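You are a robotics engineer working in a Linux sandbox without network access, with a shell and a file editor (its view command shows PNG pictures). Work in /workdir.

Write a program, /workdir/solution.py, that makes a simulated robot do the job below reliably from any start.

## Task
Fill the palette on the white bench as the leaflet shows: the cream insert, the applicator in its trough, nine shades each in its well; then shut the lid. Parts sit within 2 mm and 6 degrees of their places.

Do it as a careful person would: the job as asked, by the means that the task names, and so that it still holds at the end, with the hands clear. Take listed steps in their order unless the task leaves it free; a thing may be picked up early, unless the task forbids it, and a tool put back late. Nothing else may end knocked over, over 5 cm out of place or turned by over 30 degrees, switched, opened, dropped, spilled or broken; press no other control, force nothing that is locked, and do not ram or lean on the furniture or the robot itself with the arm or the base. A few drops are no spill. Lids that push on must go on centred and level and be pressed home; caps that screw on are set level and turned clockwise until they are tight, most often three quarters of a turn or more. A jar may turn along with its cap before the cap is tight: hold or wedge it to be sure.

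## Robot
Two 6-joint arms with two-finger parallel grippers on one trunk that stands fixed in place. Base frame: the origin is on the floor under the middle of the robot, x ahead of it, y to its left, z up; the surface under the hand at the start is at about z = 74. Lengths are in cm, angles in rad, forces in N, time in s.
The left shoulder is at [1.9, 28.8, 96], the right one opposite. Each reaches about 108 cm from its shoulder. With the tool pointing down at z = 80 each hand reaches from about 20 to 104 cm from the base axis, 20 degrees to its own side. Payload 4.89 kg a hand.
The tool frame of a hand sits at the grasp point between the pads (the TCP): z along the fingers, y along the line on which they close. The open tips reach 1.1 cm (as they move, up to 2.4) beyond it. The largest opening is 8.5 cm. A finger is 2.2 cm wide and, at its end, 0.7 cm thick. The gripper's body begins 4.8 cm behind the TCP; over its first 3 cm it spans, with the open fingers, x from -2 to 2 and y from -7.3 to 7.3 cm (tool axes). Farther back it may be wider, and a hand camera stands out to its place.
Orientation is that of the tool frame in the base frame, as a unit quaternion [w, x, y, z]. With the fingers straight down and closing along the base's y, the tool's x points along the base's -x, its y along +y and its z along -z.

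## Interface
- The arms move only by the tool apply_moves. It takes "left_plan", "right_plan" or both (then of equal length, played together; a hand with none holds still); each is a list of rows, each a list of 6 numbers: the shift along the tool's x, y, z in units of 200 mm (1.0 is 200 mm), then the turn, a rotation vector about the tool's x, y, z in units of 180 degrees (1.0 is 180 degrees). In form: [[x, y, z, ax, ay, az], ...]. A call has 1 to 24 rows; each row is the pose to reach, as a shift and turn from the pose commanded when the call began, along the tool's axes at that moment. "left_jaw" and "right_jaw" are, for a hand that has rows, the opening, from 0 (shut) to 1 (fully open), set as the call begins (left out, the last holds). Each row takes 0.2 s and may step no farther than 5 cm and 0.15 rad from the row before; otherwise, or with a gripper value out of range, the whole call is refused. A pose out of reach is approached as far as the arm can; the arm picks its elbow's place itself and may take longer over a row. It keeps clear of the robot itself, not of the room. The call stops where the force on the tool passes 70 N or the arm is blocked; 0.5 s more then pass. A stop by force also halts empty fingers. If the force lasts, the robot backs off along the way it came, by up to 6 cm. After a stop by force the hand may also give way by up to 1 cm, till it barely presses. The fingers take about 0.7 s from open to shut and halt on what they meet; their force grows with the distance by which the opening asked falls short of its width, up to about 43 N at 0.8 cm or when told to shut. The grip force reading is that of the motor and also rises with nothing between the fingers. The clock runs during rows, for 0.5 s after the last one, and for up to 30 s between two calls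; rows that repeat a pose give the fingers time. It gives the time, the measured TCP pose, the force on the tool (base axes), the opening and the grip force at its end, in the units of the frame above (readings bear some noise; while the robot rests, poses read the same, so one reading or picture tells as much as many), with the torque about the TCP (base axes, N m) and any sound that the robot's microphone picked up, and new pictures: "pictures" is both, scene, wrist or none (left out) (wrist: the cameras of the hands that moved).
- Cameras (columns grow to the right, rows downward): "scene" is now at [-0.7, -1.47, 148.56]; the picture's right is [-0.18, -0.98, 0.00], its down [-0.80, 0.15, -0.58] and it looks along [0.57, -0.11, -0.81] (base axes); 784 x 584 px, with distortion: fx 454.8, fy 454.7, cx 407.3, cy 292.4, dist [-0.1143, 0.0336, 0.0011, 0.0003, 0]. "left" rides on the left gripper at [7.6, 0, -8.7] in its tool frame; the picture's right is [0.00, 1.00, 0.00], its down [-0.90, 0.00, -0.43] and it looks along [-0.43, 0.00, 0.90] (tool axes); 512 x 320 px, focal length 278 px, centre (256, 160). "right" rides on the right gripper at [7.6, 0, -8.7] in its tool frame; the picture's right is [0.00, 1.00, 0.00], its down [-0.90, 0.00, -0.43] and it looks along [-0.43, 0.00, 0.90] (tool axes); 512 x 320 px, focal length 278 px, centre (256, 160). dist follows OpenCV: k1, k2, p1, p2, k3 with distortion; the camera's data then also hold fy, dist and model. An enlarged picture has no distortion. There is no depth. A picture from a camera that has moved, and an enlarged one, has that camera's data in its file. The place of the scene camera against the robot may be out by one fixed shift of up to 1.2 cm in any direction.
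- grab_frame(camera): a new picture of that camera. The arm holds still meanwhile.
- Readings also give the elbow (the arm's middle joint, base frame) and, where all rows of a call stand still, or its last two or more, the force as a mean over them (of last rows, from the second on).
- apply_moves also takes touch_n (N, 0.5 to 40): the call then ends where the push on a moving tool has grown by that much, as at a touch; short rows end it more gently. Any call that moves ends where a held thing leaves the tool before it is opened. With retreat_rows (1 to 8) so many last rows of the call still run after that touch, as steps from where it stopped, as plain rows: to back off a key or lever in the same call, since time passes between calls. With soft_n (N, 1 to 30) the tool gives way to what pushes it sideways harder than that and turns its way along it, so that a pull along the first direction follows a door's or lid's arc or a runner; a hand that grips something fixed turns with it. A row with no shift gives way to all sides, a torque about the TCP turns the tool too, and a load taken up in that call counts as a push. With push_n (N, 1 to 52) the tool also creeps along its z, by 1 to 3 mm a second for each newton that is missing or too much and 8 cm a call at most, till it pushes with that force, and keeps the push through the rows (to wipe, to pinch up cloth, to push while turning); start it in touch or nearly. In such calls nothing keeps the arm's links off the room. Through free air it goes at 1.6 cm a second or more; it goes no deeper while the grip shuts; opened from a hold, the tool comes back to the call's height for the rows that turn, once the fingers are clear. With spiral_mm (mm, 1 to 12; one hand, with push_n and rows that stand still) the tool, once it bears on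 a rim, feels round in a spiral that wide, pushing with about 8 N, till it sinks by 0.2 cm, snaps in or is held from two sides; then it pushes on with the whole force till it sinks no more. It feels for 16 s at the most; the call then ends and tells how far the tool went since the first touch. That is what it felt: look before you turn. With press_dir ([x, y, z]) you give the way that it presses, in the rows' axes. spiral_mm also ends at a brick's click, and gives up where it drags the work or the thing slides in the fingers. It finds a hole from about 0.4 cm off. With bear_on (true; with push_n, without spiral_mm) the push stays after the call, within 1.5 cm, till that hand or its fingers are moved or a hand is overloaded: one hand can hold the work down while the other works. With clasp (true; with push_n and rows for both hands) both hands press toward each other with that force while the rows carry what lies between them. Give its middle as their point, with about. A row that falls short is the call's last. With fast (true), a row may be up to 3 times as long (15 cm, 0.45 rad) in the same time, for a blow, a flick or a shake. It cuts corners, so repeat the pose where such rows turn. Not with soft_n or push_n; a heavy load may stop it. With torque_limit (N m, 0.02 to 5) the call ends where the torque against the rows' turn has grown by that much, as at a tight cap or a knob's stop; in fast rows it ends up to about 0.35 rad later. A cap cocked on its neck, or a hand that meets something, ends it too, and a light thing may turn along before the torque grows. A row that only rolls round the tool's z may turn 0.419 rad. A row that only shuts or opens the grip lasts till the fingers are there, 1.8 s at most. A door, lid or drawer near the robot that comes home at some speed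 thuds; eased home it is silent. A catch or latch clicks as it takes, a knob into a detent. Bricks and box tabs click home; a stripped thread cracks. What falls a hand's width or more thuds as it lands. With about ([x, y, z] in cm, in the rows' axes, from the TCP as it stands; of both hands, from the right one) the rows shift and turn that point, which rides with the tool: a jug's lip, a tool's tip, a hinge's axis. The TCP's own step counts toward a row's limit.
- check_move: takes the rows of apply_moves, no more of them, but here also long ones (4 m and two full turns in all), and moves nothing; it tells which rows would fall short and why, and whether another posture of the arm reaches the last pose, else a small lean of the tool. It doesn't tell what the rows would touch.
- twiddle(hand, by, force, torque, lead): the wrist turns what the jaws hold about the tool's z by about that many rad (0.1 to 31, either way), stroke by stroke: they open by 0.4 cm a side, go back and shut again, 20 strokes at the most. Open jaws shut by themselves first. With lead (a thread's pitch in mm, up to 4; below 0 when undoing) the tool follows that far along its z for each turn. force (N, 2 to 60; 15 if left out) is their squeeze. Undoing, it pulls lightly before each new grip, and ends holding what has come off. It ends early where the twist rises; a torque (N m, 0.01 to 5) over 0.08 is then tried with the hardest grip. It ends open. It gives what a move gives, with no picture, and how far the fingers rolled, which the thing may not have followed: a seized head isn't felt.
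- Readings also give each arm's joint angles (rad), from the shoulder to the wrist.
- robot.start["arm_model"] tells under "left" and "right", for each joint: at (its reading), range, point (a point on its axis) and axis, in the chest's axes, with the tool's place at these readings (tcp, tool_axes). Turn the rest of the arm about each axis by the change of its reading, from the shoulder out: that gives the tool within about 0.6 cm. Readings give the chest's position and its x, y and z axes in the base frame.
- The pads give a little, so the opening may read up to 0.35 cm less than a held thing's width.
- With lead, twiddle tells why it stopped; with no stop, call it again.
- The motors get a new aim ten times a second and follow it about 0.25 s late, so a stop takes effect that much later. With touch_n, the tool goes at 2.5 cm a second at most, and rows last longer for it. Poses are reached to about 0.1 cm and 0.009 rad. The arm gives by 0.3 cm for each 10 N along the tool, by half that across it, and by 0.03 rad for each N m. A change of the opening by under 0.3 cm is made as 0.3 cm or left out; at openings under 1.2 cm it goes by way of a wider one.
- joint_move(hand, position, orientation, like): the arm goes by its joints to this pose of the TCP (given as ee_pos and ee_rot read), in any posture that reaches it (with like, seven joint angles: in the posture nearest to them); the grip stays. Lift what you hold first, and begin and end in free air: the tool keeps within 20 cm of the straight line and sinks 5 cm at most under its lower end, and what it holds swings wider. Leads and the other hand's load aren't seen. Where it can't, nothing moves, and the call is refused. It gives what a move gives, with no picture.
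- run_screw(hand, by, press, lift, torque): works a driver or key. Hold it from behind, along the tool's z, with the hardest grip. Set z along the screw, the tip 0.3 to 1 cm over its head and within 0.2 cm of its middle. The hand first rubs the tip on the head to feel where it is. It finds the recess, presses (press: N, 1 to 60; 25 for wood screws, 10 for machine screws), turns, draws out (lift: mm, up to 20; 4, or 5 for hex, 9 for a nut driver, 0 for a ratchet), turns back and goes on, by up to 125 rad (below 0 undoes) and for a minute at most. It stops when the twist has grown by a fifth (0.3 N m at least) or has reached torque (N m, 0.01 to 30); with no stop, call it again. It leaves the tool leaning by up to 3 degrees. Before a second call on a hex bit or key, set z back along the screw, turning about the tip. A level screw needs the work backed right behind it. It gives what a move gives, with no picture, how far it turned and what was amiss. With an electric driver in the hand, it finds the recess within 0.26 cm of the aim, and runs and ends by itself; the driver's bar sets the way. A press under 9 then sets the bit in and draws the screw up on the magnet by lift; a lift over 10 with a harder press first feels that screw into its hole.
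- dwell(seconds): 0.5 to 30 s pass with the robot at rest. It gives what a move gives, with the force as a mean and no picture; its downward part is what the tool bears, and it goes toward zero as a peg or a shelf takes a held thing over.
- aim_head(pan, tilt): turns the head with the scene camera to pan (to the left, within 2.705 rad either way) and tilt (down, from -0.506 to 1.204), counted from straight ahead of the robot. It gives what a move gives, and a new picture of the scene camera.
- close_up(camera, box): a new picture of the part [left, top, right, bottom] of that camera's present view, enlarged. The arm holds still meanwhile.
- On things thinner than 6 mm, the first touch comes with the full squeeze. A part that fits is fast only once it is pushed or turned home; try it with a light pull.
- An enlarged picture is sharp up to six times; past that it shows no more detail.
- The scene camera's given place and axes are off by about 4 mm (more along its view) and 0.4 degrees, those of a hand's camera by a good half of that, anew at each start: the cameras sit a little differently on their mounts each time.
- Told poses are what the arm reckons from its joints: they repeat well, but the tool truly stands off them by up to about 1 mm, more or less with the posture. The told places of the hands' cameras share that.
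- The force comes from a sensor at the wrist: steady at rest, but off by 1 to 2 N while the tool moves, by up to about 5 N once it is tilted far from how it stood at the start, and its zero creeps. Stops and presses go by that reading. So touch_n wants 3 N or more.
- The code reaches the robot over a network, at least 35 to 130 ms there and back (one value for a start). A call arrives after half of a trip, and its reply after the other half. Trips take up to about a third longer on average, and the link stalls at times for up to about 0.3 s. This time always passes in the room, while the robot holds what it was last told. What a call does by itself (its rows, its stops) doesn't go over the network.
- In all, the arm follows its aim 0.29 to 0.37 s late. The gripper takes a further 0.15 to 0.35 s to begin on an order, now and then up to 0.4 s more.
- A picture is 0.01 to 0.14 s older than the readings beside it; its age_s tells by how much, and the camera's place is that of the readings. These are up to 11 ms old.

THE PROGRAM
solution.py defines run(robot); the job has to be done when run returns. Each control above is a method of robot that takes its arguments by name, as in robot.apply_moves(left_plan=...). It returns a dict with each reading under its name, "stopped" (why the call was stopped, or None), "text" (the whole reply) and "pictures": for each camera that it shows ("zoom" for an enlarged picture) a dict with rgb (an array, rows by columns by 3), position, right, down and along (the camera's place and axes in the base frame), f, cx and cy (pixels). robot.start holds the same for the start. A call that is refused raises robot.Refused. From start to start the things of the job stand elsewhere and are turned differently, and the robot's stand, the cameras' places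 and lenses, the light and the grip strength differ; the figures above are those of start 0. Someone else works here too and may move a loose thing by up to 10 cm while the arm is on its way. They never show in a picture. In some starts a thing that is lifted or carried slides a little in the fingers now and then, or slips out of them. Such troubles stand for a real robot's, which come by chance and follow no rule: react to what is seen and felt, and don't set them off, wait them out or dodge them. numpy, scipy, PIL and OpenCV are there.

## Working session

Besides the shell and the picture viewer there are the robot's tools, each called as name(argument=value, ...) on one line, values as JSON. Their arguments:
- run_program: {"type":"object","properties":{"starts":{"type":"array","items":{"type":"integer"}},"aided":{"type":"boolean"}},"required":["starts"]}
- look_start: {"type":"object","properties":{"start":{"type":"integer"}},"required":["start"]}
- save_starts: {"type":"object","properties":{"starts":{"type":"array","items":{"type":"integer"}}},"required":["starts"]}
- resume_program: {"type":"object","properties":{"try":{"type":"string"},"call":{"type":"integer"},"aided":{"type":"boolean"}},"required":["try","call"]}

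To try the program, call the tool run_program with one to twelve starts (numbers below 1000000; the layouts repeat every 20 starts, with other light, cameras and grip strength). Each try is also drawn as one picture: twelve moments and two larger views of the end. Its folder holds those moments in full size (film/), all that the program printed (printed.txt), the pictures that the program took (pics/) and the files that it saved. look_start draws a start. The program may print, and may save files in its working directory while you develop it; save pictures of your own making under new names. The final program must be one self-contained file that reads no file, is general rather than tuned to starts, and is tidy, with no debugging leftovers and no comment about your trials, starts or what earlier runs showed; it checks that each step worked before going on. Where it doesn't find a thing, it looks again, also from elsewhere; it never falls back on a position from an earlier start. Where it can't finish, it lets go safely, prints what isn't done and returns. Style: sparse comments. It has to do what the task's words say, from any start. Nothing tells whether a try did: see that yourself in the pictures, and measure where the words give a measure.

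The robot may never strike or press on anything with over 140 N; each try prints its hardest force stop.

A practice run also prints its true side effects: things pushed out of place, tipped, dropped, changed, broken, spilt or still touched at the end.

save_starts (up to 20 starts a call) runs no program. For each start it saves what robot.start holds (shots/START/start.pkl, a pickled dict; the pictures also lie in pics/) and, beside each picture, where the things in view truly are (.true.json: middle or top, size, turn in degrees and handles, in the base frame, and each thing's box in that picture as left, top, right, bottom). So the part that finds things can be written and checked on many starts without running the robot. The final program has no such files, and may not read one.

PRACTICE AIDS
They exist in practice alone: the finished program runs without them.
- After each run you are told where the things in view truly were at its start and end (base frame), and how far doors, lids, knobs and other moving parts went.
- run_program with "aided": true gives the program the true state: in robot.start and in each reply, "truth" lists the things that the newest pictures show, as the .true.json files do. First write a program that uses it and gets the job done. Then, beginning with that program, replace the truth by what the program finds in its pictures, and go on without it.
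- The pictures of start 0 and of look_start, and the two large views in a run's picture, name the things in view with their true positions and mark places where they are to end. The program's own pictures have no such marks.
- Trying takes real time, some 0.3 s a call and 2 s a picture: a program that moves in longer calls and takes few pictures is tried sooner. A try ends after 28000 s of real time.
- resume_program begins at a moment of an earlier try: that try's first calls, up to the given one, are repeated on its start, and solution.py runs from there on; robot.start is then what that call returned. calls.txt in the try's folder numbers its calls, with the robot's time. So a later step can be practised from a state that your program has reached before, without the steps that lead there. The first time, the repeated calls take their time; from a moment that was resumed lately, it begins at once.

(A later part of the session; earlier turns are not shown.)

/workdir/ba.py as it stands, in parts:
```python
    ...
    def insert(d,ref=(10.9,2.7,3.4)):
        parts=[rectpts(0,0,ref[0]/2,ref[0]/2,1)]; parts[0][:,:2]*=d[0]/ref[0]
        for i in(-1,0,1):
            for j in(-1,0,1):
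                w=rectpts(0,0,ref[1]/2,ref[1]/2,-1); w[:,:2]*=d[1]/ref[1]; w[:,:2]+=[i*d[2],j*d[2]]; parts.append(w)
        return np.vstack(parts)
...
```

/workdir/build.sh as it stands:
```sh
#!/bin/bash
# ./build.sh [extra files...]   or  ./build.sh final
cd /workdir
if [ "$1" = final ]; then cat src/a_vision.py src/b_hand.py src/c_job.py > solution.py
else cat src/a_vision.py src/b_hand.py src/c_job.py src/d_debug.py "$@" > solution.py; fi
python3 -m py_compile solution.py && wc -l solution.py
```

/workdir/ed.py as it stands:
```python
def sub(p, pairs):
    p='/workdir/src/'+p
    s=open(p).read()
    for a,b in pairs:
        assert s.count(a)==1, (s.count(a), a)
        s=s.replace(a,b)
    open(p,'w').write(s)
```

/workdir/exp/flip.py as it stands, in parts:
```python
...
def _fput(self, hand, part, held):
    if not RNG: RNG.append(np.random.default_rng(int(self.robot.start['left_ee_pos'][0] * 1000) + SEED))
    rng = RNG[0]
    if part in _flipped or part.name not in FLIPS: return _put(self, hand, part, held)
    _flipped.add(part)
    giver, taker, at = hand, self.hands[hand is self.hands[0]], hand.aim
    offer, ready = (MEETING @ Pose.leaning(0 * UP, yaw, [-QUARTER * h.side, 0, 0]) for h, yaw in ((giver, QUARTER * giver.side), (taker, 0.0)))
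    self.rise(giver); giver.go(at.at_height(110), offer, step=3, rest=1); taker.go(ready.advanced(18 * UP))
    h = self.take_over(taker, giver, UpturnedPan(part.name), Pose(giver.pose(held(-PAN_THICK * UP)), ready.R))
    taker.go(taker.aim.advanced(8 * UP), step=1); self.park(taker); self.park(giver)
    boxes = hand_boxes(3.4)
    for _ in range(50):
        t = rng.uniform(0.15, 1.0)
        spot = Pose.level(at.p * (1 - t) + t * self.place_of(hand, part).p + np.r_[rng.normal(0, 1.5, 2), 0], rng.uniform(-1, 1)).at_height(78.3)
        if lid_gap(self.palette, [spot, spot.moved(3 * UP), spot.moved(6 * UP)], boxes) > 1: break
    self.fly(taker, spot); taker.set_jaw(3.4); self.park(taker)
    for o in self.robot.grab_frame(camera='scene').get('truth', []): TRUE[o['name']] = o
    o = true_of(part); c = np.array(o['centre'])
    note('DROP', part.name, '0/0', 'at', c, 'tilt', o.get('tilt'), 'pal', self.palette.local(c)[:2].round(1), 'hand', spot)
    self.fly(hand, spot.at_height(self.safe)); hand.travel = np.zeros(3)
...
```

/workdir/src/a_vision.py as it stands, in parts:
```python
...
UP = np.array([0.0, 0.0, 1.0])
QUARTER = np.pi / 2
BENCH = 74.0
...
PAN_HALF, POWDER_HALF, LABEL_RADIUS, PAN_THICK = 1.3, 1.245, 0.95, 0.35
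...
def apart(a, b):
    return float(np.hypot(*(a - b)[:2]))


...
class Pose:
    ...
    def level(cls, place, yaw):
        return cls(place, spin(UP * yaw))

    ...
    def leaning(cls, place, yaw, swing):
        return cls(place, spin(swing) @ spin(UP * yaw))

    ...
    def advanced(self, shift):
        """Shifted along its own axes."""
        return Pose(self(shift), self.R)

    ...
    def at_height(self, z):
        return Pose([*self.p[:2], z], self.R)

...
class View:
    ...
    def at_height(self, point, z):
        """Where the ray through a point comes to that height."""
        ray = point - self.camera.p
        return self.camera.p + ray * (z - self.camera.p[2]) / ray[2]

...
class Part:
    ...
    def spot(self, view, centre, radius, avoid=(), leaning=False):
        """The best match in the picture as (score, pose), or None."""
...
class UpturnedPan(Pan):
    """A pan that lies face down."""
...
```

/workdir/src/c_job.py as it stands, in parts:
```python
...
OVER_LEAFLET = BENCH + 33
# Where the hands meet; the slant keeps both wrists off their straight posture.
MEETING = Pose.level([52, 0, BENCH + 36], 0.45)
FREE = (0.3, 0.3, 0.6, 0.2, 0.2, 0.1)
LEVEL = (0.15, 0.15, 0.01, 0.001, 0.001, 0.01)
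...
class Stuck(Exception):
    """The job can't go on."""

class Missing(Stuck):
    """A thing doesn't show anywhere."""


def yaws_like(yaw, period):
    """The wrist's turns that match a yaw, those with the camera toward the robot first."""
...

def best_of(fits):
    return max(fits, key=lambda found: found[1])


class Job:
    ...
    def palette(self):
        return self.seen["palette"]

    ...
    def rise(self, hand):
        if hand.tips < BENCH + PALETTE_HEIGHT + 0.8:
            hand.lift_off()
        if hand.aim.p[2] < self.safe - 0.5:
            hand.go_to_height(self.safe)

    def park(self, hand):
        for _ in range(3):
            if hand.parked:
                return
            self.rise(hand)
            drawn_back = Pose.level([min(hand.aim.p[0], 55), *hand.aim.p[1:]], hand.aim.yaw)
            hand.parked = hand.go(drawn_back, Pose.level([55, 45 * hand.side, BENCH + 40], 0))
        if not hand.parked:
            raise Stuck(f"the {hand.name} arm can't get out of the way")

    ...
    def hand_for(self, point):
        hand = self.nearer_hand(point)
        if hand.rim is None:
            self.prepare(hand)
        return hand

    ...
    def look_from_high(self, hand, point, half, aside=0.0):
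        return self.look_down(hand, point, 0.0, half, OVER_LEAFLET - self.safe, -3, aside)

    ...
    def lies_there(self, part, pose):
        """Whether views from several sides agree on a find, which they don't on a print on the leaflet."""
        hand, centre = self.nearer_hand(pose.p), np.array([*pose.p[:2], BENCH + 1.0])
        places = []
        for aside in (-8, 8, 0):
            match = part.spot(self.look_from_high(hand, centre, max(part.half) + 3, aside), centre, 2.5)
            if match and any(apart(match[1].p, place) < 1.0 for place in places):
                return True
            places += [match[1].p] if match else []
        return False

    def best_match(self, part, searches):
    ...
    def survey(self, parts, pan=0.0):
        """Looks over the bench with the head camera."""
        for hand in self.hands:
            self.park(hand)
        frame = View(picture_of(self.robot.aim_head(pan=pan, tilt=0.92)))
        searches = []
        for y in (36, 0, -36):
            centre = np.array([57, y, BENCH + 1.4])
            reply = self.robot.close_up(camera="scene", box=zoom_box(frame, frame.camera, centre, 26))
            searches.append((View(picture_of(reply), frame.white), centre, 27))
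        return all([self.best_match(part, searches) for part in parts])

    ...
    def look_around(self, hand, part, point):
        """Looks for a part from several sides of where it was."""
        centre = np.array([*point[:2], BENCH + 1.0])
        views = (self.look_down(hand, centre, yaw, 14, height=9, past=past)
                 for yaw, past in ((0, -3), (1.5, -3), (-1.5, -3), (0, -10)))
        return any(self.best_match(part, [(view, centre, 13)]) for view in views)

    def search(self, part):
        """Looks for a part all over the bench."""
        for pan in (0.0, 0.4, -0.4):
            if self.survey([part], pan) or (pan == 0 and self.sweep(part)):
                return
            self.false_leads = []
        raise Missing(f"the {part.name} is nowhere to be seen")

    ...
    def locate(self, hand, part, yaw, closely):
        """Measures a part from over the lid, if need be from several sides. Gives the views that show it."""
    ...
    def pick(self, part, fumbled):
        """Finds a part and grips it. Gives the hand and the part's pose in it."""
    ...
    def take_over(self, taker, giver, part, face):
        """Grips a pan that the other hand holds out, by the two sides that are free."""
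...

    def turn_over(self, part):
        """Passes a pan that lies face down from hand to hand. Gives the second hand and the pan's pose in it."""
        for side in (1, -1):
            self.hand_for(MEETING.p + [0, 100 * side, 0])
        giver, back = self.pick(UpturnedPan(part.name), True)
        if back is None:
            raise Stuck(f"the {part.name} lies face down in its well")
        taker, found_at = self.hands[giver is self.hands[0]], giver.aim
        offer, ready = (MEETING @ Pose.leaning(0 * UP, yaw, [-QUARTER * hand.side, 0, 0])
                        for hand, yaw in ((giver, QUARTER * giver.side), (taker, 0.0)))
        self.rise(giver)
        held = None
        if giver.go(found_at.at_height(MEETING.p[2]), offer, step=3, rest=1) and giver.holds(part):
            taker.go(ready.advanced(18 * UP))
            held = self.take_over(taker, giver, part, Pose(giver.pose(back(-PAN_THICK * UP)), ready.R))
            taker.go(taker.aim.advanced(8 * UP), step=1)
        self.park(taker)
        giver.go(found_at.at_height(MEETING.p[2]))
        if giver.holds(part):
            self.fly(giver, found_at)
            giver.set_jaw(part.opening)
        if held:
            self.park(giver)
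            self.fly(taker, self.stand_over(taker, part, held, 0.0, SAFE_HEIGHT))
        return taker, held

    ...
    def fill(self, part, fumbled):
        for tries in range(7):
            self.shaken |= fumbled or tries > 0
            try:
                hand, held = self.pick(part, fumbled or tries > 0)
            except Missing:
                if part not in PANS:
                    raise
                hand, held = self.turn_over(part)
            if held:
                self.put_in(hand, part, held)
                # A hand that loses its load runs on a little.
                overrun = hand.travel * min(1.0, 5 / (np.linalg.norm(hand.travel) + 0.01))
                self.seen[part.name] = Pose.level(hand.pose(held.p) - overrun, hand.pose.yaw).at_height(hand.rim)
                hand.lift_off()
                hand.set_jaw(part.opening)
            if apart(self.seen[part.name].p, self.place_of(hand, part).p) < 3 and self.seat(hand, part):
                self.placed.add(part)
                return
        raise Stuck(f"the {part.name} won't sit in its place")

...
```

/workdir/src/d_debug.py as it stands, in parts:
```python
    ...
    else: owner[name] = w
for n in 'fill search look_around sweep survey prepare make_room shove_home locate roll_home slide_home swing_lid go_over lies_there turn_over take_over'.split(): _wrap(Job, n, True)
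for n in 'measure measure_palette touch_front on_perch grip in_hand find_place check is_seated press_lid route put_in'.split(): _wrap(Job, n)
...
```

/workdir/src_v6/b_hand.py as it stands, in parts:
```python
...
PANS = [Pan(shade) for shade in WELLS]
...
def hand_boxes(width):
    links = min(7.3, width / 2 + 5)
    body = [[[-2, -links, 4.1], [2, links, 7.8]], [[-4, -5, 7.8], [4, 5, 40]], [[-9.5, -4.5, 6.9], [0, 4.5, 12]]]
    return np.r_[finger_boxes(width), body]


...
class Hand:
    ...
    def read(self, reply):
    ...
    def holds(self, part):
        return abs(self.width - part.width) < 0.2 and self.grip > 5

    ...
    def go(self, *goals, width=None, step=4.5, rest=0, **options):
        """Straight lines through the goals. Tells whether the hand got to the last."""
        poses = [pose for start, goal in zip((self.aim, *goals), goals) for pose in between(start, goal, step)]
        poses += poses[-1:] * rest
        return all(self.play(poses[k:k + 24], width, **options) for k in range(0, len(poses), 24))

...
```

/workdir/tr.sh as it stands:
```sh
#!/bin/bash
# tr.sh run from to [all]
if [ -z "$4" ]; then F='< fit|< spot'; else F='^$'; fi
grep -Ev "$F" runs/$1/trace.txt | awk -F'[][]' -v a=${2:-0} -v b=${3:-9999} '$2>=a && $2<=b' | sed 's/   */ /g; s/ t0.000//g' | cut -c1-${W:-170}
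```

```bash
cd /workdir; cat > /tmp/e.py <<'EOF'
import sys; sys.path.insert(0,'/workdir')
from ed import sub
sub('c_job.py',[
('''# Where the hands meet; the slant keeps both wrists off their straight posture.
MEETING = Pose.level([52, 0, BENCH + 36], 0.45)
''',''),
('''class Missing(Stuck):
    """A thing doesn't show anywhere."""


''',''),
('raise Missing(','raise Stuck('),
('''def best_of(fits):''','''def meeting(giver):
    """The poses of a hand that holds something out and of the one that faces it, both wrists well bent."""
    middle = Pose.level([52, 0, BENCH + 36], 0.55 * giver.side)
    return (middle @ Pose.leaning(0 * UP, -QUARTER * giver.side, [-QUARTER * giver.side, 0, 0]),
            middle @ Pose.leaning(0 * UP, 0.0, [QUARTER * giver.side, 0, 0]))


def best_of(fits):'''),
('''        places = []
        for aside in (-8, 8, 0):
            match = part.spot(self.look_from_high(hand, centre, max(part.half) + 3, aside), centre, 2.5)
            if match and any(apart(match[1].p, place) < 1.0 for place in places):
                return True
            places += [match[1].p] if match else []
        return False
''','''        finds = []
        for aside in (-8, 8, 0):
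            view = self.look_from_high(hand, centre, max(part.half) + 3, aside)
            if match := part.spot(view, centre, 2.5):
                if any(apart(match[1].p, place) < 1.0 and apart(view.camera.p, eye) > 6 for place, eye in finds):
                    return True
                finds.append((match[1].p, view.camera.p))
        return False
'''),
('''        for side in (1, -1):
            self.hand_for(MEETING.p + [0, 100 * side, 0])
''','''        for hand in self.hands:
            self.hand_for(self.palette.p + [0, 10 * hand.side, 0])
'''),
('''        offer, ready = (MEETING @ Pose.leaning(0 * UP, yaw, [-QUARTER * hand.side, 0, 0])
                        for hand, yaw in ((giver, QUARTER * giver.side), (taker, 0.0)))
        self.rise(giver)
        held = None
        if giver.go(found_at.at_height(MEETING.p[2]), offer, step=3, rest=1) and giver.holds(part):
            taker.go(ready.advanced(18 * UP))
            held = self.take_over(taker, giver, part, Pose(giver.pose(back(-PAN_THICK * UP)), ready.R))
            taker.go(taker.aim.advanced(8 * UP), step=1)
        self.park(taker)
        giver.go(found_at.at_height(MEETING.p[2]))
        if giver.holds(part):
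''','''        (offer, ready), held = meeting(giver), None
        way = [found_at.at_height(offer.p[2]), Pose.level(offer.p, offer.yaw)]
        self.rise(giver)
        if giver.go(*way, offer, step=3, rest=1) and giver.holds(part):
            taker.go(ready.advanced(14 * UP))
            held = self.take_over(taker, giver, part, Pose(giver.pose(back(-PAN_THICK * UP)), ready.R))
            taker.go(taker.aim.advanced(3 * UP), ready.advanced(14 * UP), step=1)
            self.park(taker)
            giver.go(*way[::-1], step=3)
        if giver.holds(part):
'''),
('''    def turn_over(self, part):''','''    def lies_face_down(self, part):
        point, back = self.seen[part.name].p, UpturnedPan(part.name)
        hand = self.hand_for(point)
        return bool(self.locate(hand, back, 0.0, True)) or self.look_around(hand, back, point)

    def turn_over(self, part):'''),
('''            self.shaken |= fumbled or tries > 0
            try:
                hand, held = self.pick(part, fumbled or tries > 0)
            except Missing:
                if part not in PANS:
                    raise
                hand, held = self.turn_over(part)
''','''            fumbled |= tries > 0
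            self.shaken |= fumbled
            if fumbled and part in PANS and self.lies_face_down(part):
                hand, held = self.turn_over(part)
            else:
                hand, held = self.pick(part, fumbled)
'''),
])
s=open('/workdir/exp/flip.py').read()
a=s.index("    offer, ready = (MEETING"); b=s.index("    boxes = hand_boxes(3.4)")
s=s[:a]+'''    offer, ready = meeting(giver); way = [at.at_height(110), Pose.level(offer.p, offer.yaw)]
    self.rise(giver); giver.go(*way, offer, step=3, rest=1); taker.go(ready.advanced(14 * UP))
    h = self.take_over(taker, giver, UpturnedPan(part.name), Pose(giver.pose(held(-PAN_THICK * UP)), ready.R))
    taker.go(taker.aim.advanced(3 * UP), ready.advanced(14 * UP), step=1); self.park(taker); giver.go(*way[::-1]); self.park(giver)
'''+s[b:]
open('/workdir/exp/flip.py','w').write(s)
s=open('/workdir/src/d_debug.py').read()
s=s.replace("turn_over take_over","turn_over take_over lies_face_down")
open('/workdir/src/d_debug.py','w').write(s)
EOF
python3 /tmp/e.py && ./build.sh exp/flip.py
```

```text
1722 solution.py
```

```bash
cd /workdir; cat > /tmp/e.py <<'EOF'
import sys; sys.path.insert(0,'/workdir')
from ed import sub
sub('c_job.py',[
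('''            self.park(taker)
            giver.go(*way[::-1], step=3)
''','''            self.park(taker)
        giver.go(*way[::-1], step=3)
''')])
EOF
python3 /tmp/e.py && ./build.sh exp/flip.py
```

```text
1722 solution.py
```

run_program(starts=[100,101,104,106,108,111], aided=true)

```text
start 100: the program ran to its end; ended at 731 s after 359 calls; force stops 0; side effects: none; picture: runs/055_start100/film.png
truly, at the start (base frame, cm): papaya palette middle [48.0, -8.4, 74.6], turned -127.0 degrees; nine well insert middle [59.8, -35.2, 75.4], turned -90.0 degrees; square ivory matte pan middle [42.1, 27.3, 75.5], turned -85.0 degrees; round peach metallic pan middle [50.4, -35.1, 75.5], turned -90.0 degrees; square lemon shimmer pan middle [44.5, -28.3, 75.5], turned -90.0 degrees; square pink metallic pan middle [49.2, 14.2, 75.5], turned -85.0 degrees; round coral red matte pan middle [42.7, 20.5, 75.5], turned -85.0 degrees; square marigold satin pan middle [44.4, -41.9, 75.5], turned -90.0 degrees; square lilac matte pan middle [48.1, 27.8, 75.5], turned -85.0 degrees; round berry glitter pan middle [50.5, -28.3, 75.5], turned -90.0 degrees; round cocoa satin pan middle [43.2, 13.8, 75.5], turned -85.0 degrees; sponge applicator middle [58.3, 21.8, 75.6], turned -175.0 degrees; square fern shimmer pan middle [48.7, 21.0, 75.5], turned -85.0 degrees; left eyeshadow tray middle [52.2, 21.3, 74.8], turned -85.0 degrees; square lagoon matte pan middle [50.4, -41.9, 75.5], turned -90.0 degrees; papaya palette lid middle [58.4, -16.1, 79.7], turned to 140.0 degrees (shut 0.0, open 140.0)
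truly, at the end (base frame, cm): papaya palette middle [47.8, -8.3, 74.6], turned -126.0 degrees; nine well insert middle [48.7, -8.9, 74.9], turned 143.0 degrees; square ivory matte pan middle [53.4, -8.3, 74.9], turned 143.0 degrees; round peach metallic pan middle [51.3, -10.9, 74.9], turned 107.0 degrees; square lemon shimmer pan middle [44.5, -28.3, 75.5], turned -90.0 degrees; square pink metallic pan middle [49.0, 14.2, 75.5], turned -86.0 degrees; round coral red matte pan middle [42.5, 20.5, 75.5], turned -86.0 degrees; square marigold satin pan middle [44.4, -41.9, 75.5], turned -90.0 degrees; square lilac matte pan middle [48.0, 27.7, 75.5], turned -86.0 degrees; round berry glitter pan middle [50.5, -28.3, 75.5], turned -90.0 degrees; round cocoa satin pan middle [43.0, 13.7, 75.5], turned -86.0 degrees; sponge applicator middle [43.2, -4.9, 74.7], turned -37.0 degrees; square lagoon matte pan middle [50.4, -41.9, 75.5], turned -90.0 degrees; right eyeshadow tray middle [54.0, -35.2, 74.6], turned -90.0 degrees; round cobalt metallic pan middle [44.4, -35.1, 75.5], turned -90.0 degrees
truly, parts that move: papaya palette lid turns from 0 (shut) to 140 (open) degrees: 140 at the start, 140 to 140 on the way, 140 at the end
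Stopped: test over. Not done: lemon, pink, coral, marigold, lilac, berry, cocoa, lid.

start 101: the program ran to its end; ended at 763 s after 361 calls; force stops 0; side effects: none; picture: runs/055_start101/film.png
truly, at the start (base frame, cm): papaya palette middle [42.5, -9.0, 74.6], turned -174.0 degrees; nine well insert middle [56.2, -34.4, 75.4], turned -86.0 degrees; square ivory matte pan middle [44.3, 30.7, 75.5], turned -95.0 degrees; round peach metallic pan middle [46.8, -35.0, 75.5], turned -86.0 degrees; square lemon shimmer pan middle [40.4, -28.6, 75.5], turned -86.0 degrees; square pink metallic pan middle [49.2, 16.7, 75.5], turned -95.0 degrees; round coral red matte pan middle [43.8, 23.9, 75.5], turned -95.0 degrees; square marigold satin pan middle [41.3, -42.2, 75.5], turned -86.0 degrees; square lilac matte pan middle [50.3, 30.2, 75.5], turned -95.0 degrees; round berry glitter pan middle [46.4, -28.2, 75.5], turned -86.0 degrees; round cocoa satin pan middle [43.2, 17.2, 75.5], turned -95.0 degrees; sponge applicator middle [59.4, 22.7, 75.6], turned 175.0 degrees; square lagoon matte pan middle [47.2, -41.8, 75.5], turned -86.0 degrees; right eyeshadow tray middle [50.4, -34.7, 74.6], turned -86.0 degrees; leaflet middle [81.2, -17.5, 87.3], turned -98.0 degrees; round cobalt metallic pan middle [40.8, -35.4, 75.5], turned -86.0 degrees
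truly, at the end (base frame, cm): papaya palette middle [39.4, -7.0, 74.6], turned -159.0 degrees; nine well insert middle [39.8, -7.9, 74.9], turned -159.0 degrees; square ivory matte pan middle [44.2, -10.0, 74.9], turned 110.0 degrees; round peach metallic pan middle [41.0, -11.2, 74.9], turned 2.0 degrees; square lemon shimmer pan middle [40.4, -28.6, 75.5], turned -86.0 degrees; square pink metallic pan middle [49.3, 16.7, 75.5], turned -95.0 degrees; round coral red matte pan middle [43.8, 23.9, 75.5], turned -95.0 degrees; square marigold satin pan middle [41.3, -42.2, 75.5], turned -86.0 degrees; square lilac matte pan middle [50.3, 30.2, 75.5], turned -95.0 degrees; round berry glitter pan middle [46.4, -28.2, 75.5], turned -86.0 degrees; round cocoa satin pan middle [43.3, 17.2, 75.5], turned -95.0 degrees; sponge applicator middle [37.1, -1.9, 74.7], turned 114.0 degrees; square lagoon matte pan middle [47.2, -41.8, 75.5], turned -86.0 degrees; right eyeshadow tray middle [50.4, -34.7, 74.6], turned -86.0 degrees; round cobalt metallic pan middle [40.8, -35.4, 75.5], turned -86.0 degrees; papaya palette lid middle [43.9, -19.1, 79.7], turned to 140.0 degrees (shut 0.0, open 140.0)
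truly, parts that move: papaya palette lid turns from 0 (shut) to 140 (open) degrees: 140 at the start, 140 to 140 on the way, 140 at the end
Stopped: the peach lies face down in its well. Not done: peach, lemon, pink, coral, marigold, lilac, berry, cocoa, lid.

start 104: the program ran to its end; ended at 785 s after 399 calls; force stops 0; side effects: none; picture: runs/055_start104/film.png
truly, at the start (base frame, cm): papaya palette middle [47.7, -8.8, 74.6], turned -90.0 degrees; nine well insert middle [62.4, -33.0, 75.4], turned -81.0 degrees; square ivory matte pan middle [43.3, 24.1, 75.5], turned -79.0 degrees; round peach metallic pan middle [53.1, -34.5, 75.5], turned -81.0 degrees; square lemon shimmer pan middle [46.1, -28.8, 75.5], turned -81.0 degrees; square pink metallic pan middle [51.8, 11.9, 75.5], turned -79.0 degrees; round coral red matte pan middle [44.6, 17.5, 75.5], turned -79.0 degrees; square marigold satin pan middle [48.3, -42.2, 75.5], turned -81.0 degrees; square lilac matte pan middle [49.2, 25.3, 75.5], turned -79.0 degrees; round berry glitter pan middle [52.0, -27.8, 75.5], turned -81.0 degrees; round cocoa satin pan middle [45.9, 10.8, 75.5], turned -79.0 degrees; sponge applicator middle [60.0, 20.5, 75.6], turned -169.0 degrees; papaya palette lid middle [60.6, -8.9, 79.7], turned to 140.0 degrees (shut 0.0, open 140.0); left eyeshadow tray middle [54.0, 19.3, 74.8], turned -79.0 degrees; square fern shimmer pan middle [50.5, 18.6, 75.5], turned -79.0 degrees; square lagoon matte pan middle [54.2, -41.2, 75.5], turned -81.0 degrees
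truly, at the end (base frame, cm): papaya palette middle [47.7, -8.8, 74.6], turned -90.0 degrees; nine well insert middle [48.7, -8.8, 74.9], turned -1.0 degrees; square ivory matte pan middle [52.2, -5.5, 74.9], turned 179.0 degrees; round peach metallic pan middle [52.2, -8.9, 74.9], turned -128.0 degrees; square lemon shimmer pan middle [46.1, -28.8, 75.5], turned -81.0 degrees; square pink metallic pan middle [51.8, 12.0, 75.5], turned -79.0 degrees; round coral red matte pan middle [44.6, 17.5, 75.5], turned -79.0 degrees; square marigold satin pan middle [48.3, -42.2, 75.5], turned -81.0 degrees; square lilac matte pan middle [49.2, 25.3, 75.5], turned -79.0 degrees; round berry glitter pan middle [52.0, -27.8, 75.5], turned -81.0 degrees; round cocoa satin pan middle [46.0, 10.8, 75.5], turned -79.0 degrees; sponge applicator middle [42.0, -8.8, 74.7], turned 0.0 degrees; square lagoon matte pan middle [54.2, -41.2, 75.5], turned -81.0 degrees; round cobalt metallic pan middle [47.2, -35.5, 75.5], turned -81.0 degrees; right eyeshadow tray middle [56.7, -33.9, 74.6], turned -81.0 degrees
truly, parts that move: papaya palette lid turns from 0 (shut) to 140 (open) degrees: 140 at the start, 140 to 140 on the way, 140 at the end
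Stopped: test over. Not done: lemon, pink, coral, marigold, lilac, berry, cocoa, lid.

start 106: the program ran to its end; ended at 711 s after 363 calls; force stops 0; side effects: none; picture: runs/055_start106/film.png
truly, at the start (base frame, cm): papaya palette middle [50.5, -3.1, 74.6], turned -86.0 degrees; nine well insert middle [54.8, -32.5, 75.4], turned -85.0 degrees; square ivory matte pan middle [39.5, 29.2, 75.5], turned -89.0 degrees; round peach metallic pan middle [45.4, -33.3, 75.5], turned -85.0 degrees; square lemon shimmer pan middle [38.8, -27.1, 75.5], turned -85.0 degrees; square pink metallic pan middle [45.7, 15.7, 75.5], turned -89.0 degrees; round coral red matte pan middle [39.6, 22.4, 75.5], turned -89.0 degrees; square marigold satin pan middle [40.0, -40.6, 75.5], turned -85.0 degrees; square lilac matte pan middle [45.5, 29.3, 75.5], turned -89.0 degrees; round berry glitter pan middle [44.8, -26.6, 75.5], turned -85.0 degrees; round cocoa satin pan middle [39.7, 15.6, 75.5], turned -89.0 degrees; sponge applicator middle [55.3, 22.6, 75.6], turned -179.0 degrees; papaya palette lid middle [63.4, -2.2, 79.7], turned to 140.0 degrees (shut 0.0, open 140.0); square fern shimmer pan middle [45.6, 22.5, 75.5], turned -89.0 degrees; left eyeshadow tray middle [49.2, 22.5, 74.8], turned -89.0 degrees; square lagoon matte pan middle [46.0, -40.1, 75.5], turned -85.0 degrees
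truly, at the end (base frame, cm): papaya palette middle [50.5, -3.1, 74.6], turned -86.0 degrees; nine well insert middle [51.5, -3.0, 74.9], turned 4.0 degrees; square ivory matte pan middle [54.6, 0.6, 74.9], turned -86.0 degrees; round peach metallic pan middle [55.0, -2.8, 74.9], turned -50.0 degrees; square lemon shimmer pan middle [38.8, -27.1, 75.5], turned -85.0 degrees; square pink metallic pan middle [45.8, 15.7, 75.5], turned -89.0 degrees; round coral red matte pan middle [39.6, 22.4, 75.5], turned -89.0 degrees; square marigold satin pan middle [40.0, -40.6, 75.5], turned -85.0 degrees; square lilac matte pan middle [45.5, 29.3, 75.5], turned -89.0 degrees; round berry glitter pan middle [44.8, -26.6, 75.5], turned -85.0 degrees; round cocoa satin pan middle [39.8, 15.6, 75.5], turned -89.0 degrees; sponge applicator middle [44.8, -3.5, 74.7], turned -176.0 degrees; square lagoon matte pan middle [46.0, -40.1, 75.5], turned -85.0 degrees; right eyeshadow tray middle [49.0, -33.0, 74.6], turned -85.0 degrees; round cobalt metallic pan middle [39.4, -33.9, 75.5], turned -85.0 degrees
truly, parts that move: papaya palette lid turns from 0 (shut) to 140 (open) degrees: 140 at the start, 140 to 140 on the way, 140 at the end
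Stopped: test over. Not done: lemon, pink, coral, marigold, lilac, berry, cocoa, lid.

start 108: the program ran to its end; ended at 819 s after 428 calls; force stops 0; side effects: none; picture: runs/055_start108/film.png
truly, at the start (base frame, cm): papaya palette middle [67.5, 3.3, 74.6], turned -116.0 degrees; nine well insert middle [73.6, -25.1, 75.4], turned -90.0 degrees; square ivory matte pan middle [55.1, 38.5, 75.5], turned -96.0 degrees; round peach metallic pan middle [64.2, -25.1, 75.5], turned -90.0 degrees; square lemon shimmer pan middle [58.2, -18.3, 75.5], turned -90.0 degrees; square pink metallic pan middle [59.7, 24.3, 75.5], turned -96.0 degrees; round coral red matte pan middle [54.4, 31.7, 75.5], turned -96.0 degrees; square marigold satin pan middle [58.3, -31.9, 75.5], turned -90.0 degrees; square lilac matte pan middle [61.1, 37.9, 75.5], turned -96.0 degrees; round berry glitter pan middle [64.2, -18.3, 75.5], turned -90.0 degrees; round cocoa satin pan middle [53.7, 25.0, 75.5], turned -96.0 degrees; sponge applicator middle [70.0, 30.1, 75.6], turned 174.0 degrees; square lagoon matte pan middle [64.3, -31.9, 75.5], turned -90.0 degrees; round cobalt metallic pan middle [58.2, -25.1, 75.5], turned -90.0 degrees; right eyeshadow tray middle [67.8, -25.1, 74.6], turned -90.0 degrees; square fern shimmer pan middle [60.4, 31.1, 75.5], turned -96.0 degrees
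truly, at the end (base frame, cm): papaya palette middle [67.5, 3.3, 74.6], turned -116.0 degrees; nine well insert middle [68.5, 2.8, 74.9], turned -26.0 degrees; square ivory matte pan middle [73.0, 4.4, 74.9], turned 64.0 degrees; round peach metallic pan middle [71.6, 1.4, 74.9], turned 81.0 degrees; square lemon shimmer pan middle [58.2, -18.3, 75.5], turned -90.0 degrees; square pink metallic pan middle [59.6, 24.5, 75.5], turned -96.0 degrees; round coral red matte pan middle [52.9, 33.5, 75.0], turned -97.0 degrees; square marigold satin pan middle [58.3, -31.9, 75.5], turned -90.0 degrees; square lilac matte pan middle [61.1, 38.0, 75.5], turned -96.0 degrees; round berry glitter pan middle [64.2, -18.3, 75.5], turned -90.0 degrees; round cocoa satin pan middle [53.7, 25.2, 75.5], turned -96.0 degrees; sponge applicator middle [62.3, 5.7, 74.7], turned 155.0 degrees; square fern shimmer pan middle [60.4, 31.3, 75.5], turned -95.0 degrees; square lagoon matte pan middle [64.3, -31.9, 75.5], turned -90.0 degrees; left eyeshadow tray middle [63.9, 30.9, 74.8], turned -96.0 degrees; round cobalt metallic pan middle [58.2, -25.1, 75.5], turned -90.0 degrees
truly, parts that move: papaya palette lid turns from 0 (shut) to 140 (open) degrees: 140 at the start, 140 to 140 on the way, 140 at the end
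Stopped: test over. Not done: lemon, pink, coral, marigold, lilac, berry, cocoa, lid.

start 111: the program ran to its end; ended at 923 s after 457 calls; force stops 0; side effects: none; picture: runs/055_start111/film.png
truly, at the start (base frame, cm): papaya palette middle [67.8, -15.4, 74.6], turned 143.0 degrees; nine well insert middle [67.4, -42.2, 75.4], turned -91.0 degrees; square ivory matte pan middle [53.5, 26.1, 75.5], turned -98.0 degrees; round peach metallic pan middle [58.0, -42.0, 75.5], turned -91.0 degrees; square lemon shimmer pan middle [52.2, -35.0, 75.5], turned -91.0 degrees; square pink metallic pan middle [57.6, 11.8, 75.5], turned -98.0 degrees; round coral red matte pan middle [52.6, 19.3, 75.5], turned -98.0 degrees; square marigold satin pan middle [51.9, -48.6, 75.5], turned -91.0 degrees; square lilac matte pan middle [59.5, 25.3, 75.5], turned -98.0 degrees; round berry glitter pan middle [58.2, -35.2, 75.5], turned -91.0 degrees; round cocoa satin pan middle [51.7, 12.6, 75.5], turned -98.0 degrees; sponge applicator middle [68.1, 17.2, 75.6], turned 172.0 degrees; papaya palette lid middle [60.0, -25.7, 79.7], turned to 140.0 degrees (shut 0.0, open 140.0); round cobalt metallic pan middle [52.0, -41.8, 75.5], turned -91.0 degrees; square lagoon matte pan middle [57.9, -48.8, 75.5], turned -91.0 degrees; right eyeshadow tray middle [61.6, -42.1, 74.6], turned -91.0 degrees
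truly, at the end (base frame, cm): papaya palette middle [67.9, -15.2, 74.6], turned 143.0 degrees; nine well insert middle [67.3, -16.1, 74.9], turned 143.0 degrees; square ivory matte pan middle [68.0, -20.8, 74.9], turned -127.0 degrees; round peach metallic pan middle [65.3, -18.9, 74.9], turned -90.0 degrees; square lemon shimmer pan middle [52.2, -35.0, 75.5], turned -91.0 degrees; square pink metallic pan middle [57.7, 11.8, 75.5], turned -98.0 degrees; round coral red matte pan middle [52.6, 19.3, 75.5], turned -98.0 degrees; square marigold satin pan middle [51.9, -48.6, 75.5], turned -91.0 degrees; square lilac matte pan middle [59.5, 25.3, 75.5], turned -98.0 degrees; round berry glitter pan middle [58.2, -35.2, 75.5], turned -91.0 degrees; round cocoa satin pan middle [51.7, 12.6, 75.5], turned -98.0 degrees; sponge applicator middle [71.4, -10.7, 74.7], turned 53.0 degrees; round cobalt metallic pan middle [52.0, -41.8, 75.5], turned -91.0 degrees; square lagoon matte pan middle [57.9, -48.8, 75.5], turned -91.0 degrees; papaya palette lid middle [60.2, -25.5, 79.7], turned to 140.0 degrees (shut 0.0, open 140.0); right eyeshadow tray middle [61.6, -42.1, 74.6], turned -91.0 degrees
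truly, parts that move: papaya palette lid turns from 0 (shut) to 140 (open) degrees: 140 at the start, 140 to 140 on the way, 140 at the end
Stopped: test over. Not done: lemon, pink, coral, marigold, lilac, berry, cocoa, lid.
```

```bash
cd /workdir; python3 sm.py 055 | sed -E 's/(G!){4,}/G!+/g'
```

```text
055_start100 l inse:g+ appl:g-R+ OVER:++ ivor:ggh<z74.6 t180 -13.,-10.5 @172>Tggh+ OVER:+++ peac:ggh<z75.2 t150 16.5,15.5 @284>Tggh+ OVER:++++
      END inse 0.06 appl 0.03 ivor 0.09 peac 0.09 lemo 15.40 z+0.6 pink 20.46 z+0.6 cora 30.06 z+0.6 mari 30.32 z+0.6 lila 31.87 z+0.6 berr 21.88 z+0.6 coco 23.35 z+0.6 pal [47.8, -8.3] -126.0
055_start101 l inse:g+ appl:g+ ivor:ggh<z75.2 t180 -3.1,-0.7 @149>Tggh+ OVER:+++ peac:ggh<z75.2 t170 -0.,5.4 @262>?TG!+D
      END inse 0.08 appl 0.36 ivor 0.07 peac 0.05 lemo 16.43 z+0.6 pink 24.31 z+0.6 cora 32.13 z+0.6 mari 33.33 z+0.6 lila 34.86 z+0.6 berr 24.67 z+0.6 coco 24.54 z+0.6 pal [39.4, -7.0] -159.0
055_start104  inse:g+ appl:g+ ivor:ggh<z74.8 t154 -7.8,0.4 @158>TG!G!pggh+ OVER:+++ peac:ggh<z74.2 t180 10.6,2.5 @321>Tpggh+ OVER:++++
      END inse 0.05 appl 0.07 ivor 0.06 peac 0.08 lemo 17.62 z+0.6 pink 17.67 z+0.6 cora 26.63 z+0.6 mari 29.99 z+0.6 lila 30.92 z+0.6 berr 20.15 z+0.6 coco 22.99 z+0.6 pal [47.7, -8.8] -90.0
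055_start106 l inse:g+ appl:g+ ivor:ggh<z74.2 t0 -9.3,-3.9 @177>Apg+ OVER:+++ peac:ggh<z74.6 t180 21.5,-4.1 @284>Tggh+ OVER:++++
      END inse 0.05 appl 0.04 ivor 0.10 peac 0.06 lemo 26.57 z+0.6 pink 16.29 z+0.6 cora 28.09 z+0.6 mari 36.16 z+0.6 lila 29.27 z+0.6 berr 23.58 z+0.6 coco 23.86 z+0.6 pal [50.5, -3.1] -86.0
055_start108 l inse:g+ appl:g+ ivor:ggh<z74.2 t180 -7.6,3.5 @165>Tpg[LOST@193]Tpggh+ OVER:+++ peac:ggh[LOST@317]<z74.6 t0 -19.7,-20.4 @326>AAlllSg+ OVER:++++
      END inse 0.07 appl 0.12 ivor 0.01 peac 0.11 lemo 20.37 z+0.6 pink 21.28 z+0.6 cora 34.38 z+0.1 mari 32.84 z+0.6 lila 31.15 z+0.6 berr 22.66 z+0.6 coco 26.01 z+0.6 pal [67.5, 3.3] -116.0
055_start111 l inse:g-g+ OVER:+ appl:g+ ivor:ggh<z75.4 t175 5.5,0.1 @211>Tg[LOST@237]Tpggh+ OVER:+++ peac:ggh<z75.1 t172 3.4,4.1 @355>TG!ggh+ OVER:++++
      END inse 0.07 appl 0.10 ivor 0.06 peac 0.17 lemo 21.00 z+0.6 pink 32.31 z+0.6 cora 38.26 z+0.6 mari 36.85 z+0.6 lila 42.56 z+0.6 berr 24.54 z+0.6 coco 28.14 z+0.6 pal [67.9, -15.2] 143.0
```

```bash
cd /workdir; W=150 ./tr.sh 055_start108 176 215 | grep -v "measure \|route"; echo; W=150 ./tr.sh 055_start111 222 240| grep -v "measure \|route"
```

```text
[181] < locate -> (V48 V49 V50)
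[184] < on_perch left ivory V51 <73.91 8.77 74.33 y64.1 t0.007> -> <73.91 8.77 74.33 y64.1 t0.007>
[186] < feel_to left <74.48 9.72 76.18 y64.1> -> True
[189] pinch 2.20 2.55 19.00 lift 6.00 <74.54 9.70 76.34 y64.4 t0.003>
[190] < in_hand left V52 ivory <-1.10 0.09 -2.01 y-0.0 t0.005> (0.07 0.06 0.01 0.00 0.01 0.02) -> <-1.16 0.09 -2.02 y0.1 t0.009>
[190] TRUE held ivory [-1.177 -0.077 -1.968] tilt 180 est <-1.16 0.09 -2.02 y0.1 t0.009>
[190] < grip left ivory <73.91 8.77 74.33 y64.1 t0.007> <74.48 9.72 76.18 y64.1> True -> <-1.16 0.09 -2.02 y0.1 t0.009>
[193] !! stopped in row 11 (left hand): the held thing left the tool; the commanded pose is now the measured one heard: thud
[195] < turn_over -> (right None)
[195] > lies_face_down ivory
[195] > locate left ivory 0.00 True
[201] < locate -> (V53 V54 V55)
[201] < lies_face_down -> True
[201] > turn_over ivory
[202] > locate left ivory -0.38 True
[208] < locate -> (V56 V57 V58)
[211] < on_perch left ivory V59 <74.91 12.88 74.33 y67.7 t0.011> -> <74.91 12.88 74.33 y67.7 t0.011>
[213] < feel_to left <75.00 12.84 76.18 y67.7> -> True

[227] < locate -> (V62 V63 V64)
[230] < on_perch left ivory V65 <63.45 -12.08 75.57 y30.4 t0.086> -> <63.45 -12.08 75.57 y30.4 t0.086>
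[232] < feel_to left <62.93 -12.38 77.56 y30.4> -> False
[233] jaw 2.20 -> 2.60 17.50 lift 0.20 <62.95 -12.32 77.53 y30.4 t0.004>
[234] < in_hand left V66 ivory <0.56 -0.01 -1.95 y0.0 t0.085> (0.07 0.06 0.01 0.00 0.01 0.02) -> <0.62 -0.01 -1.96 y0.1 t0.085>
[234] TRUE held ivory [ 0.559 0.05 -1.953] tilt 175 est <0.62 -0.01 -1.96 y0.1 t0.085>
[234] < grip left ivory <63.45 -12.08 75.57 y30.4 t0.086> <62.93 -12.38 77.56 y30.4> True -> <0.62 -0.01 -1.96 y0.1 t0.085>
[237] !! stopped in row 13 (left hand): the held thing left the tool; the commanded pose is now the measured one heard: thud
[238] < turn_over -> (right None)
[238] > lies_face_down ivory
[238] > locate left ivory 0.00 True
```

```bash
cd /workdir; W=150 ./tr.sh 055_start101 262 330 | grep -v "route" | head -70
```

```text
[262] DROP peach 0/0 at [ 43. -14.3 75.2] tilt 170 pal [-0. 5.4] hand <42.67 -14.67 78.30 y-56.8>
[265] jaw 3.40 -> 3.39 0.10 lift 0.20 <42.73 -14.71 89.21 y-56.7 t0.004>
[271] < find_place right V67 peach -> <42.92 -13.34 75.06 y-174.1 t0.001>
[271] < find_place right V68 peach -> <42.92 -13.36 75.05 y-174.1>
[271] < find_place right V69 peach -> <42.94 -13.35 75.06 y-174.2>
[271] < measure peach (V67 V68 V69) (<42.93 -13.35 75.05 y-174.1>) (0.20 0.20 0.30 0.10 0.10 0.05) 0.20 0.01 -> (None 0.00)
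[271] < measure peach (V67 V68 V69) () (0.30 0.30 0.60 0.20 0.20 0.10) 0.30 0.01 -> (None 0.00)
[271] < check right peach (V67 V68 V69) -> None
[271] > lies_face_down peach
[271] > locate right peach 0.00 True
[277] < measure peach (V70 V71 V72) (<42.98 -13.86 74.48 y0.0> <42.95 -14.14 75.08 y0.0> <42.93 -14.41 75.68 y0.0> <42.98 -13.97 74.48 y0.0 t1.050> <4
[277] < locate -> (V70 V71 V72)
[277] < lies_face_down -> True
[277] > turn_over peach
[278] > locate right peach -1.57 True
[284] < measure peach (V73 V74 V75) (<43.01 -14.68 74.48 y0.0> <42.99 -14.41 75.08 y0.0> <42.96 -14.15 75.68 y0.0> <43.01 -14.58 74.48 y0.0 t0.550> <4
[284] < locate -> (V73 V74 V75)
[288] < measure peach (V73 V74 V75 V76) (<42.99 -14.27 75.26 y0.3 t0.180>) -> (<42.97 -14.27 75.28 y0.6 t0.178> 1.00)
[288] < on_perch right peach V76 <42.97 -14.27 75.28 y0.6 t0.178> -> <42.97 -14.27 75.28 y0.6 t0.178>
[290] < feel_to right <42.99 -14.32 77.31 y-89.4 t0.178> -> True
[290] < grip right peach <42.97 -14.27 75.28 y0.6 t0.178> <42.99 -14.32 77.31 y-89.4 t0.178> True -> None
[290] > locate right peach -1.56 True
[298] < measure peach (V77 V78 V79) (<42.48 -14.79 74.48 y0.0> <42.47 -14.52 75.08 y0.0> <42.46 -14.25 75.68 y0.0> <42.48 -14.68 74.48 y0.0 t0.300> <4
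[298] < locate -> (V77 V78 V79)
[302] < measure peach (V77 V78 V79 V80) (<42.46 -14.39 75.25 y-2.7 t0.130>) -> (<42.45 -14.40 75.26 y-2.5 t0.121> 1.00)
[302] < on_perch right peach V80 <42.45 -14.40 75.26 y-2.5 t0.121> -> <42.45 -14.40 75.26 y-2.5 t0.121>
[304] < feel_to right <42.43 -14.29 77.25 y-62.5> -> True
[305] jaw 2.20 -> 2.21 0.90 lift 6.80 <42.53 -14.24 77.61 y-62.7 t0.006>
[306] jaw 3.40 -> 3.39 0.10 lift 1.10 <42.53 -14.24 77.63 y-62.7 t0.006>
[306] < grip right peach <42.45 -14.40 75.26 y-2.5 t0.121> <42.43 -14.29 77.25 y-62.5> True -> None
[306] > locate right peach -1.09 True
[314] < measure peach (V81 V82 V83) (<42.37 -14.29 74.48 y0.0> <42.35 -14.04 75.08 y0.0> <42.33 -13.78 75.68 y0.0> <42.37 -14.29 74.48 y0.0 t0.300> <4
[314] < locate -> (V81 V82 V83)
[317] < measure peach (V81 V82 V83 V84) (<42.41 -13.98 75.18 y-0.5 t0.118>) -> (<42.43 -13.97 75.19 y0.1 t0.121> 1.00)
[317] < on_perch right peach V84 <42.43 -13.97 75.19 y0.1 t0.121> -> <42.43 -13.97 75.19 y0.1 t0.121>
[319] < feel_to right <42.39 -13.85 77.18 y90.1> -> True
[320] jaw 2.20 -> 2.21 0.50 lift 3.10 <42.46 -13.80 77.48 y90.2 t0.003>
[321] jaw 3.40 -> 3.39 0.00 lift 1.90 <42.42 -13.84 77.39 y90.0 t0.003>
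[321] < grip right peach <42.43 -13.97 75.19 y0.1 t0.121> <42.39 -13.85 77.18 y90.1> True -> None
[321] > locate right peach -1.57 True
[329] < measure peach (V85 V86 V87) (<42.45 -13.97 74.48 y0.0> <42.43 -14.23 75.08 y0.0> <42.42 -14.48 75.68 y0.0> <42.45 -13.97 74.48 y0.0 t0.800> <4
[329] < locate -> (V85 V86 V87)
```

```bash
cd /workdir; rm -rf src_v7; cp -r src src_v7; ./build.sh; awk 'length>120{print FILENAME": "FNR}' src/[abc]*.py; python3 -m pyflakes solution.py 2>&1 | head; df -h /workdir | tail -1; du -sh runs
```

```text
1692 solution.py
python3.13: No module named pyflakes
/dev/vda        252G   12G   70G  15% /
11G	runs
```

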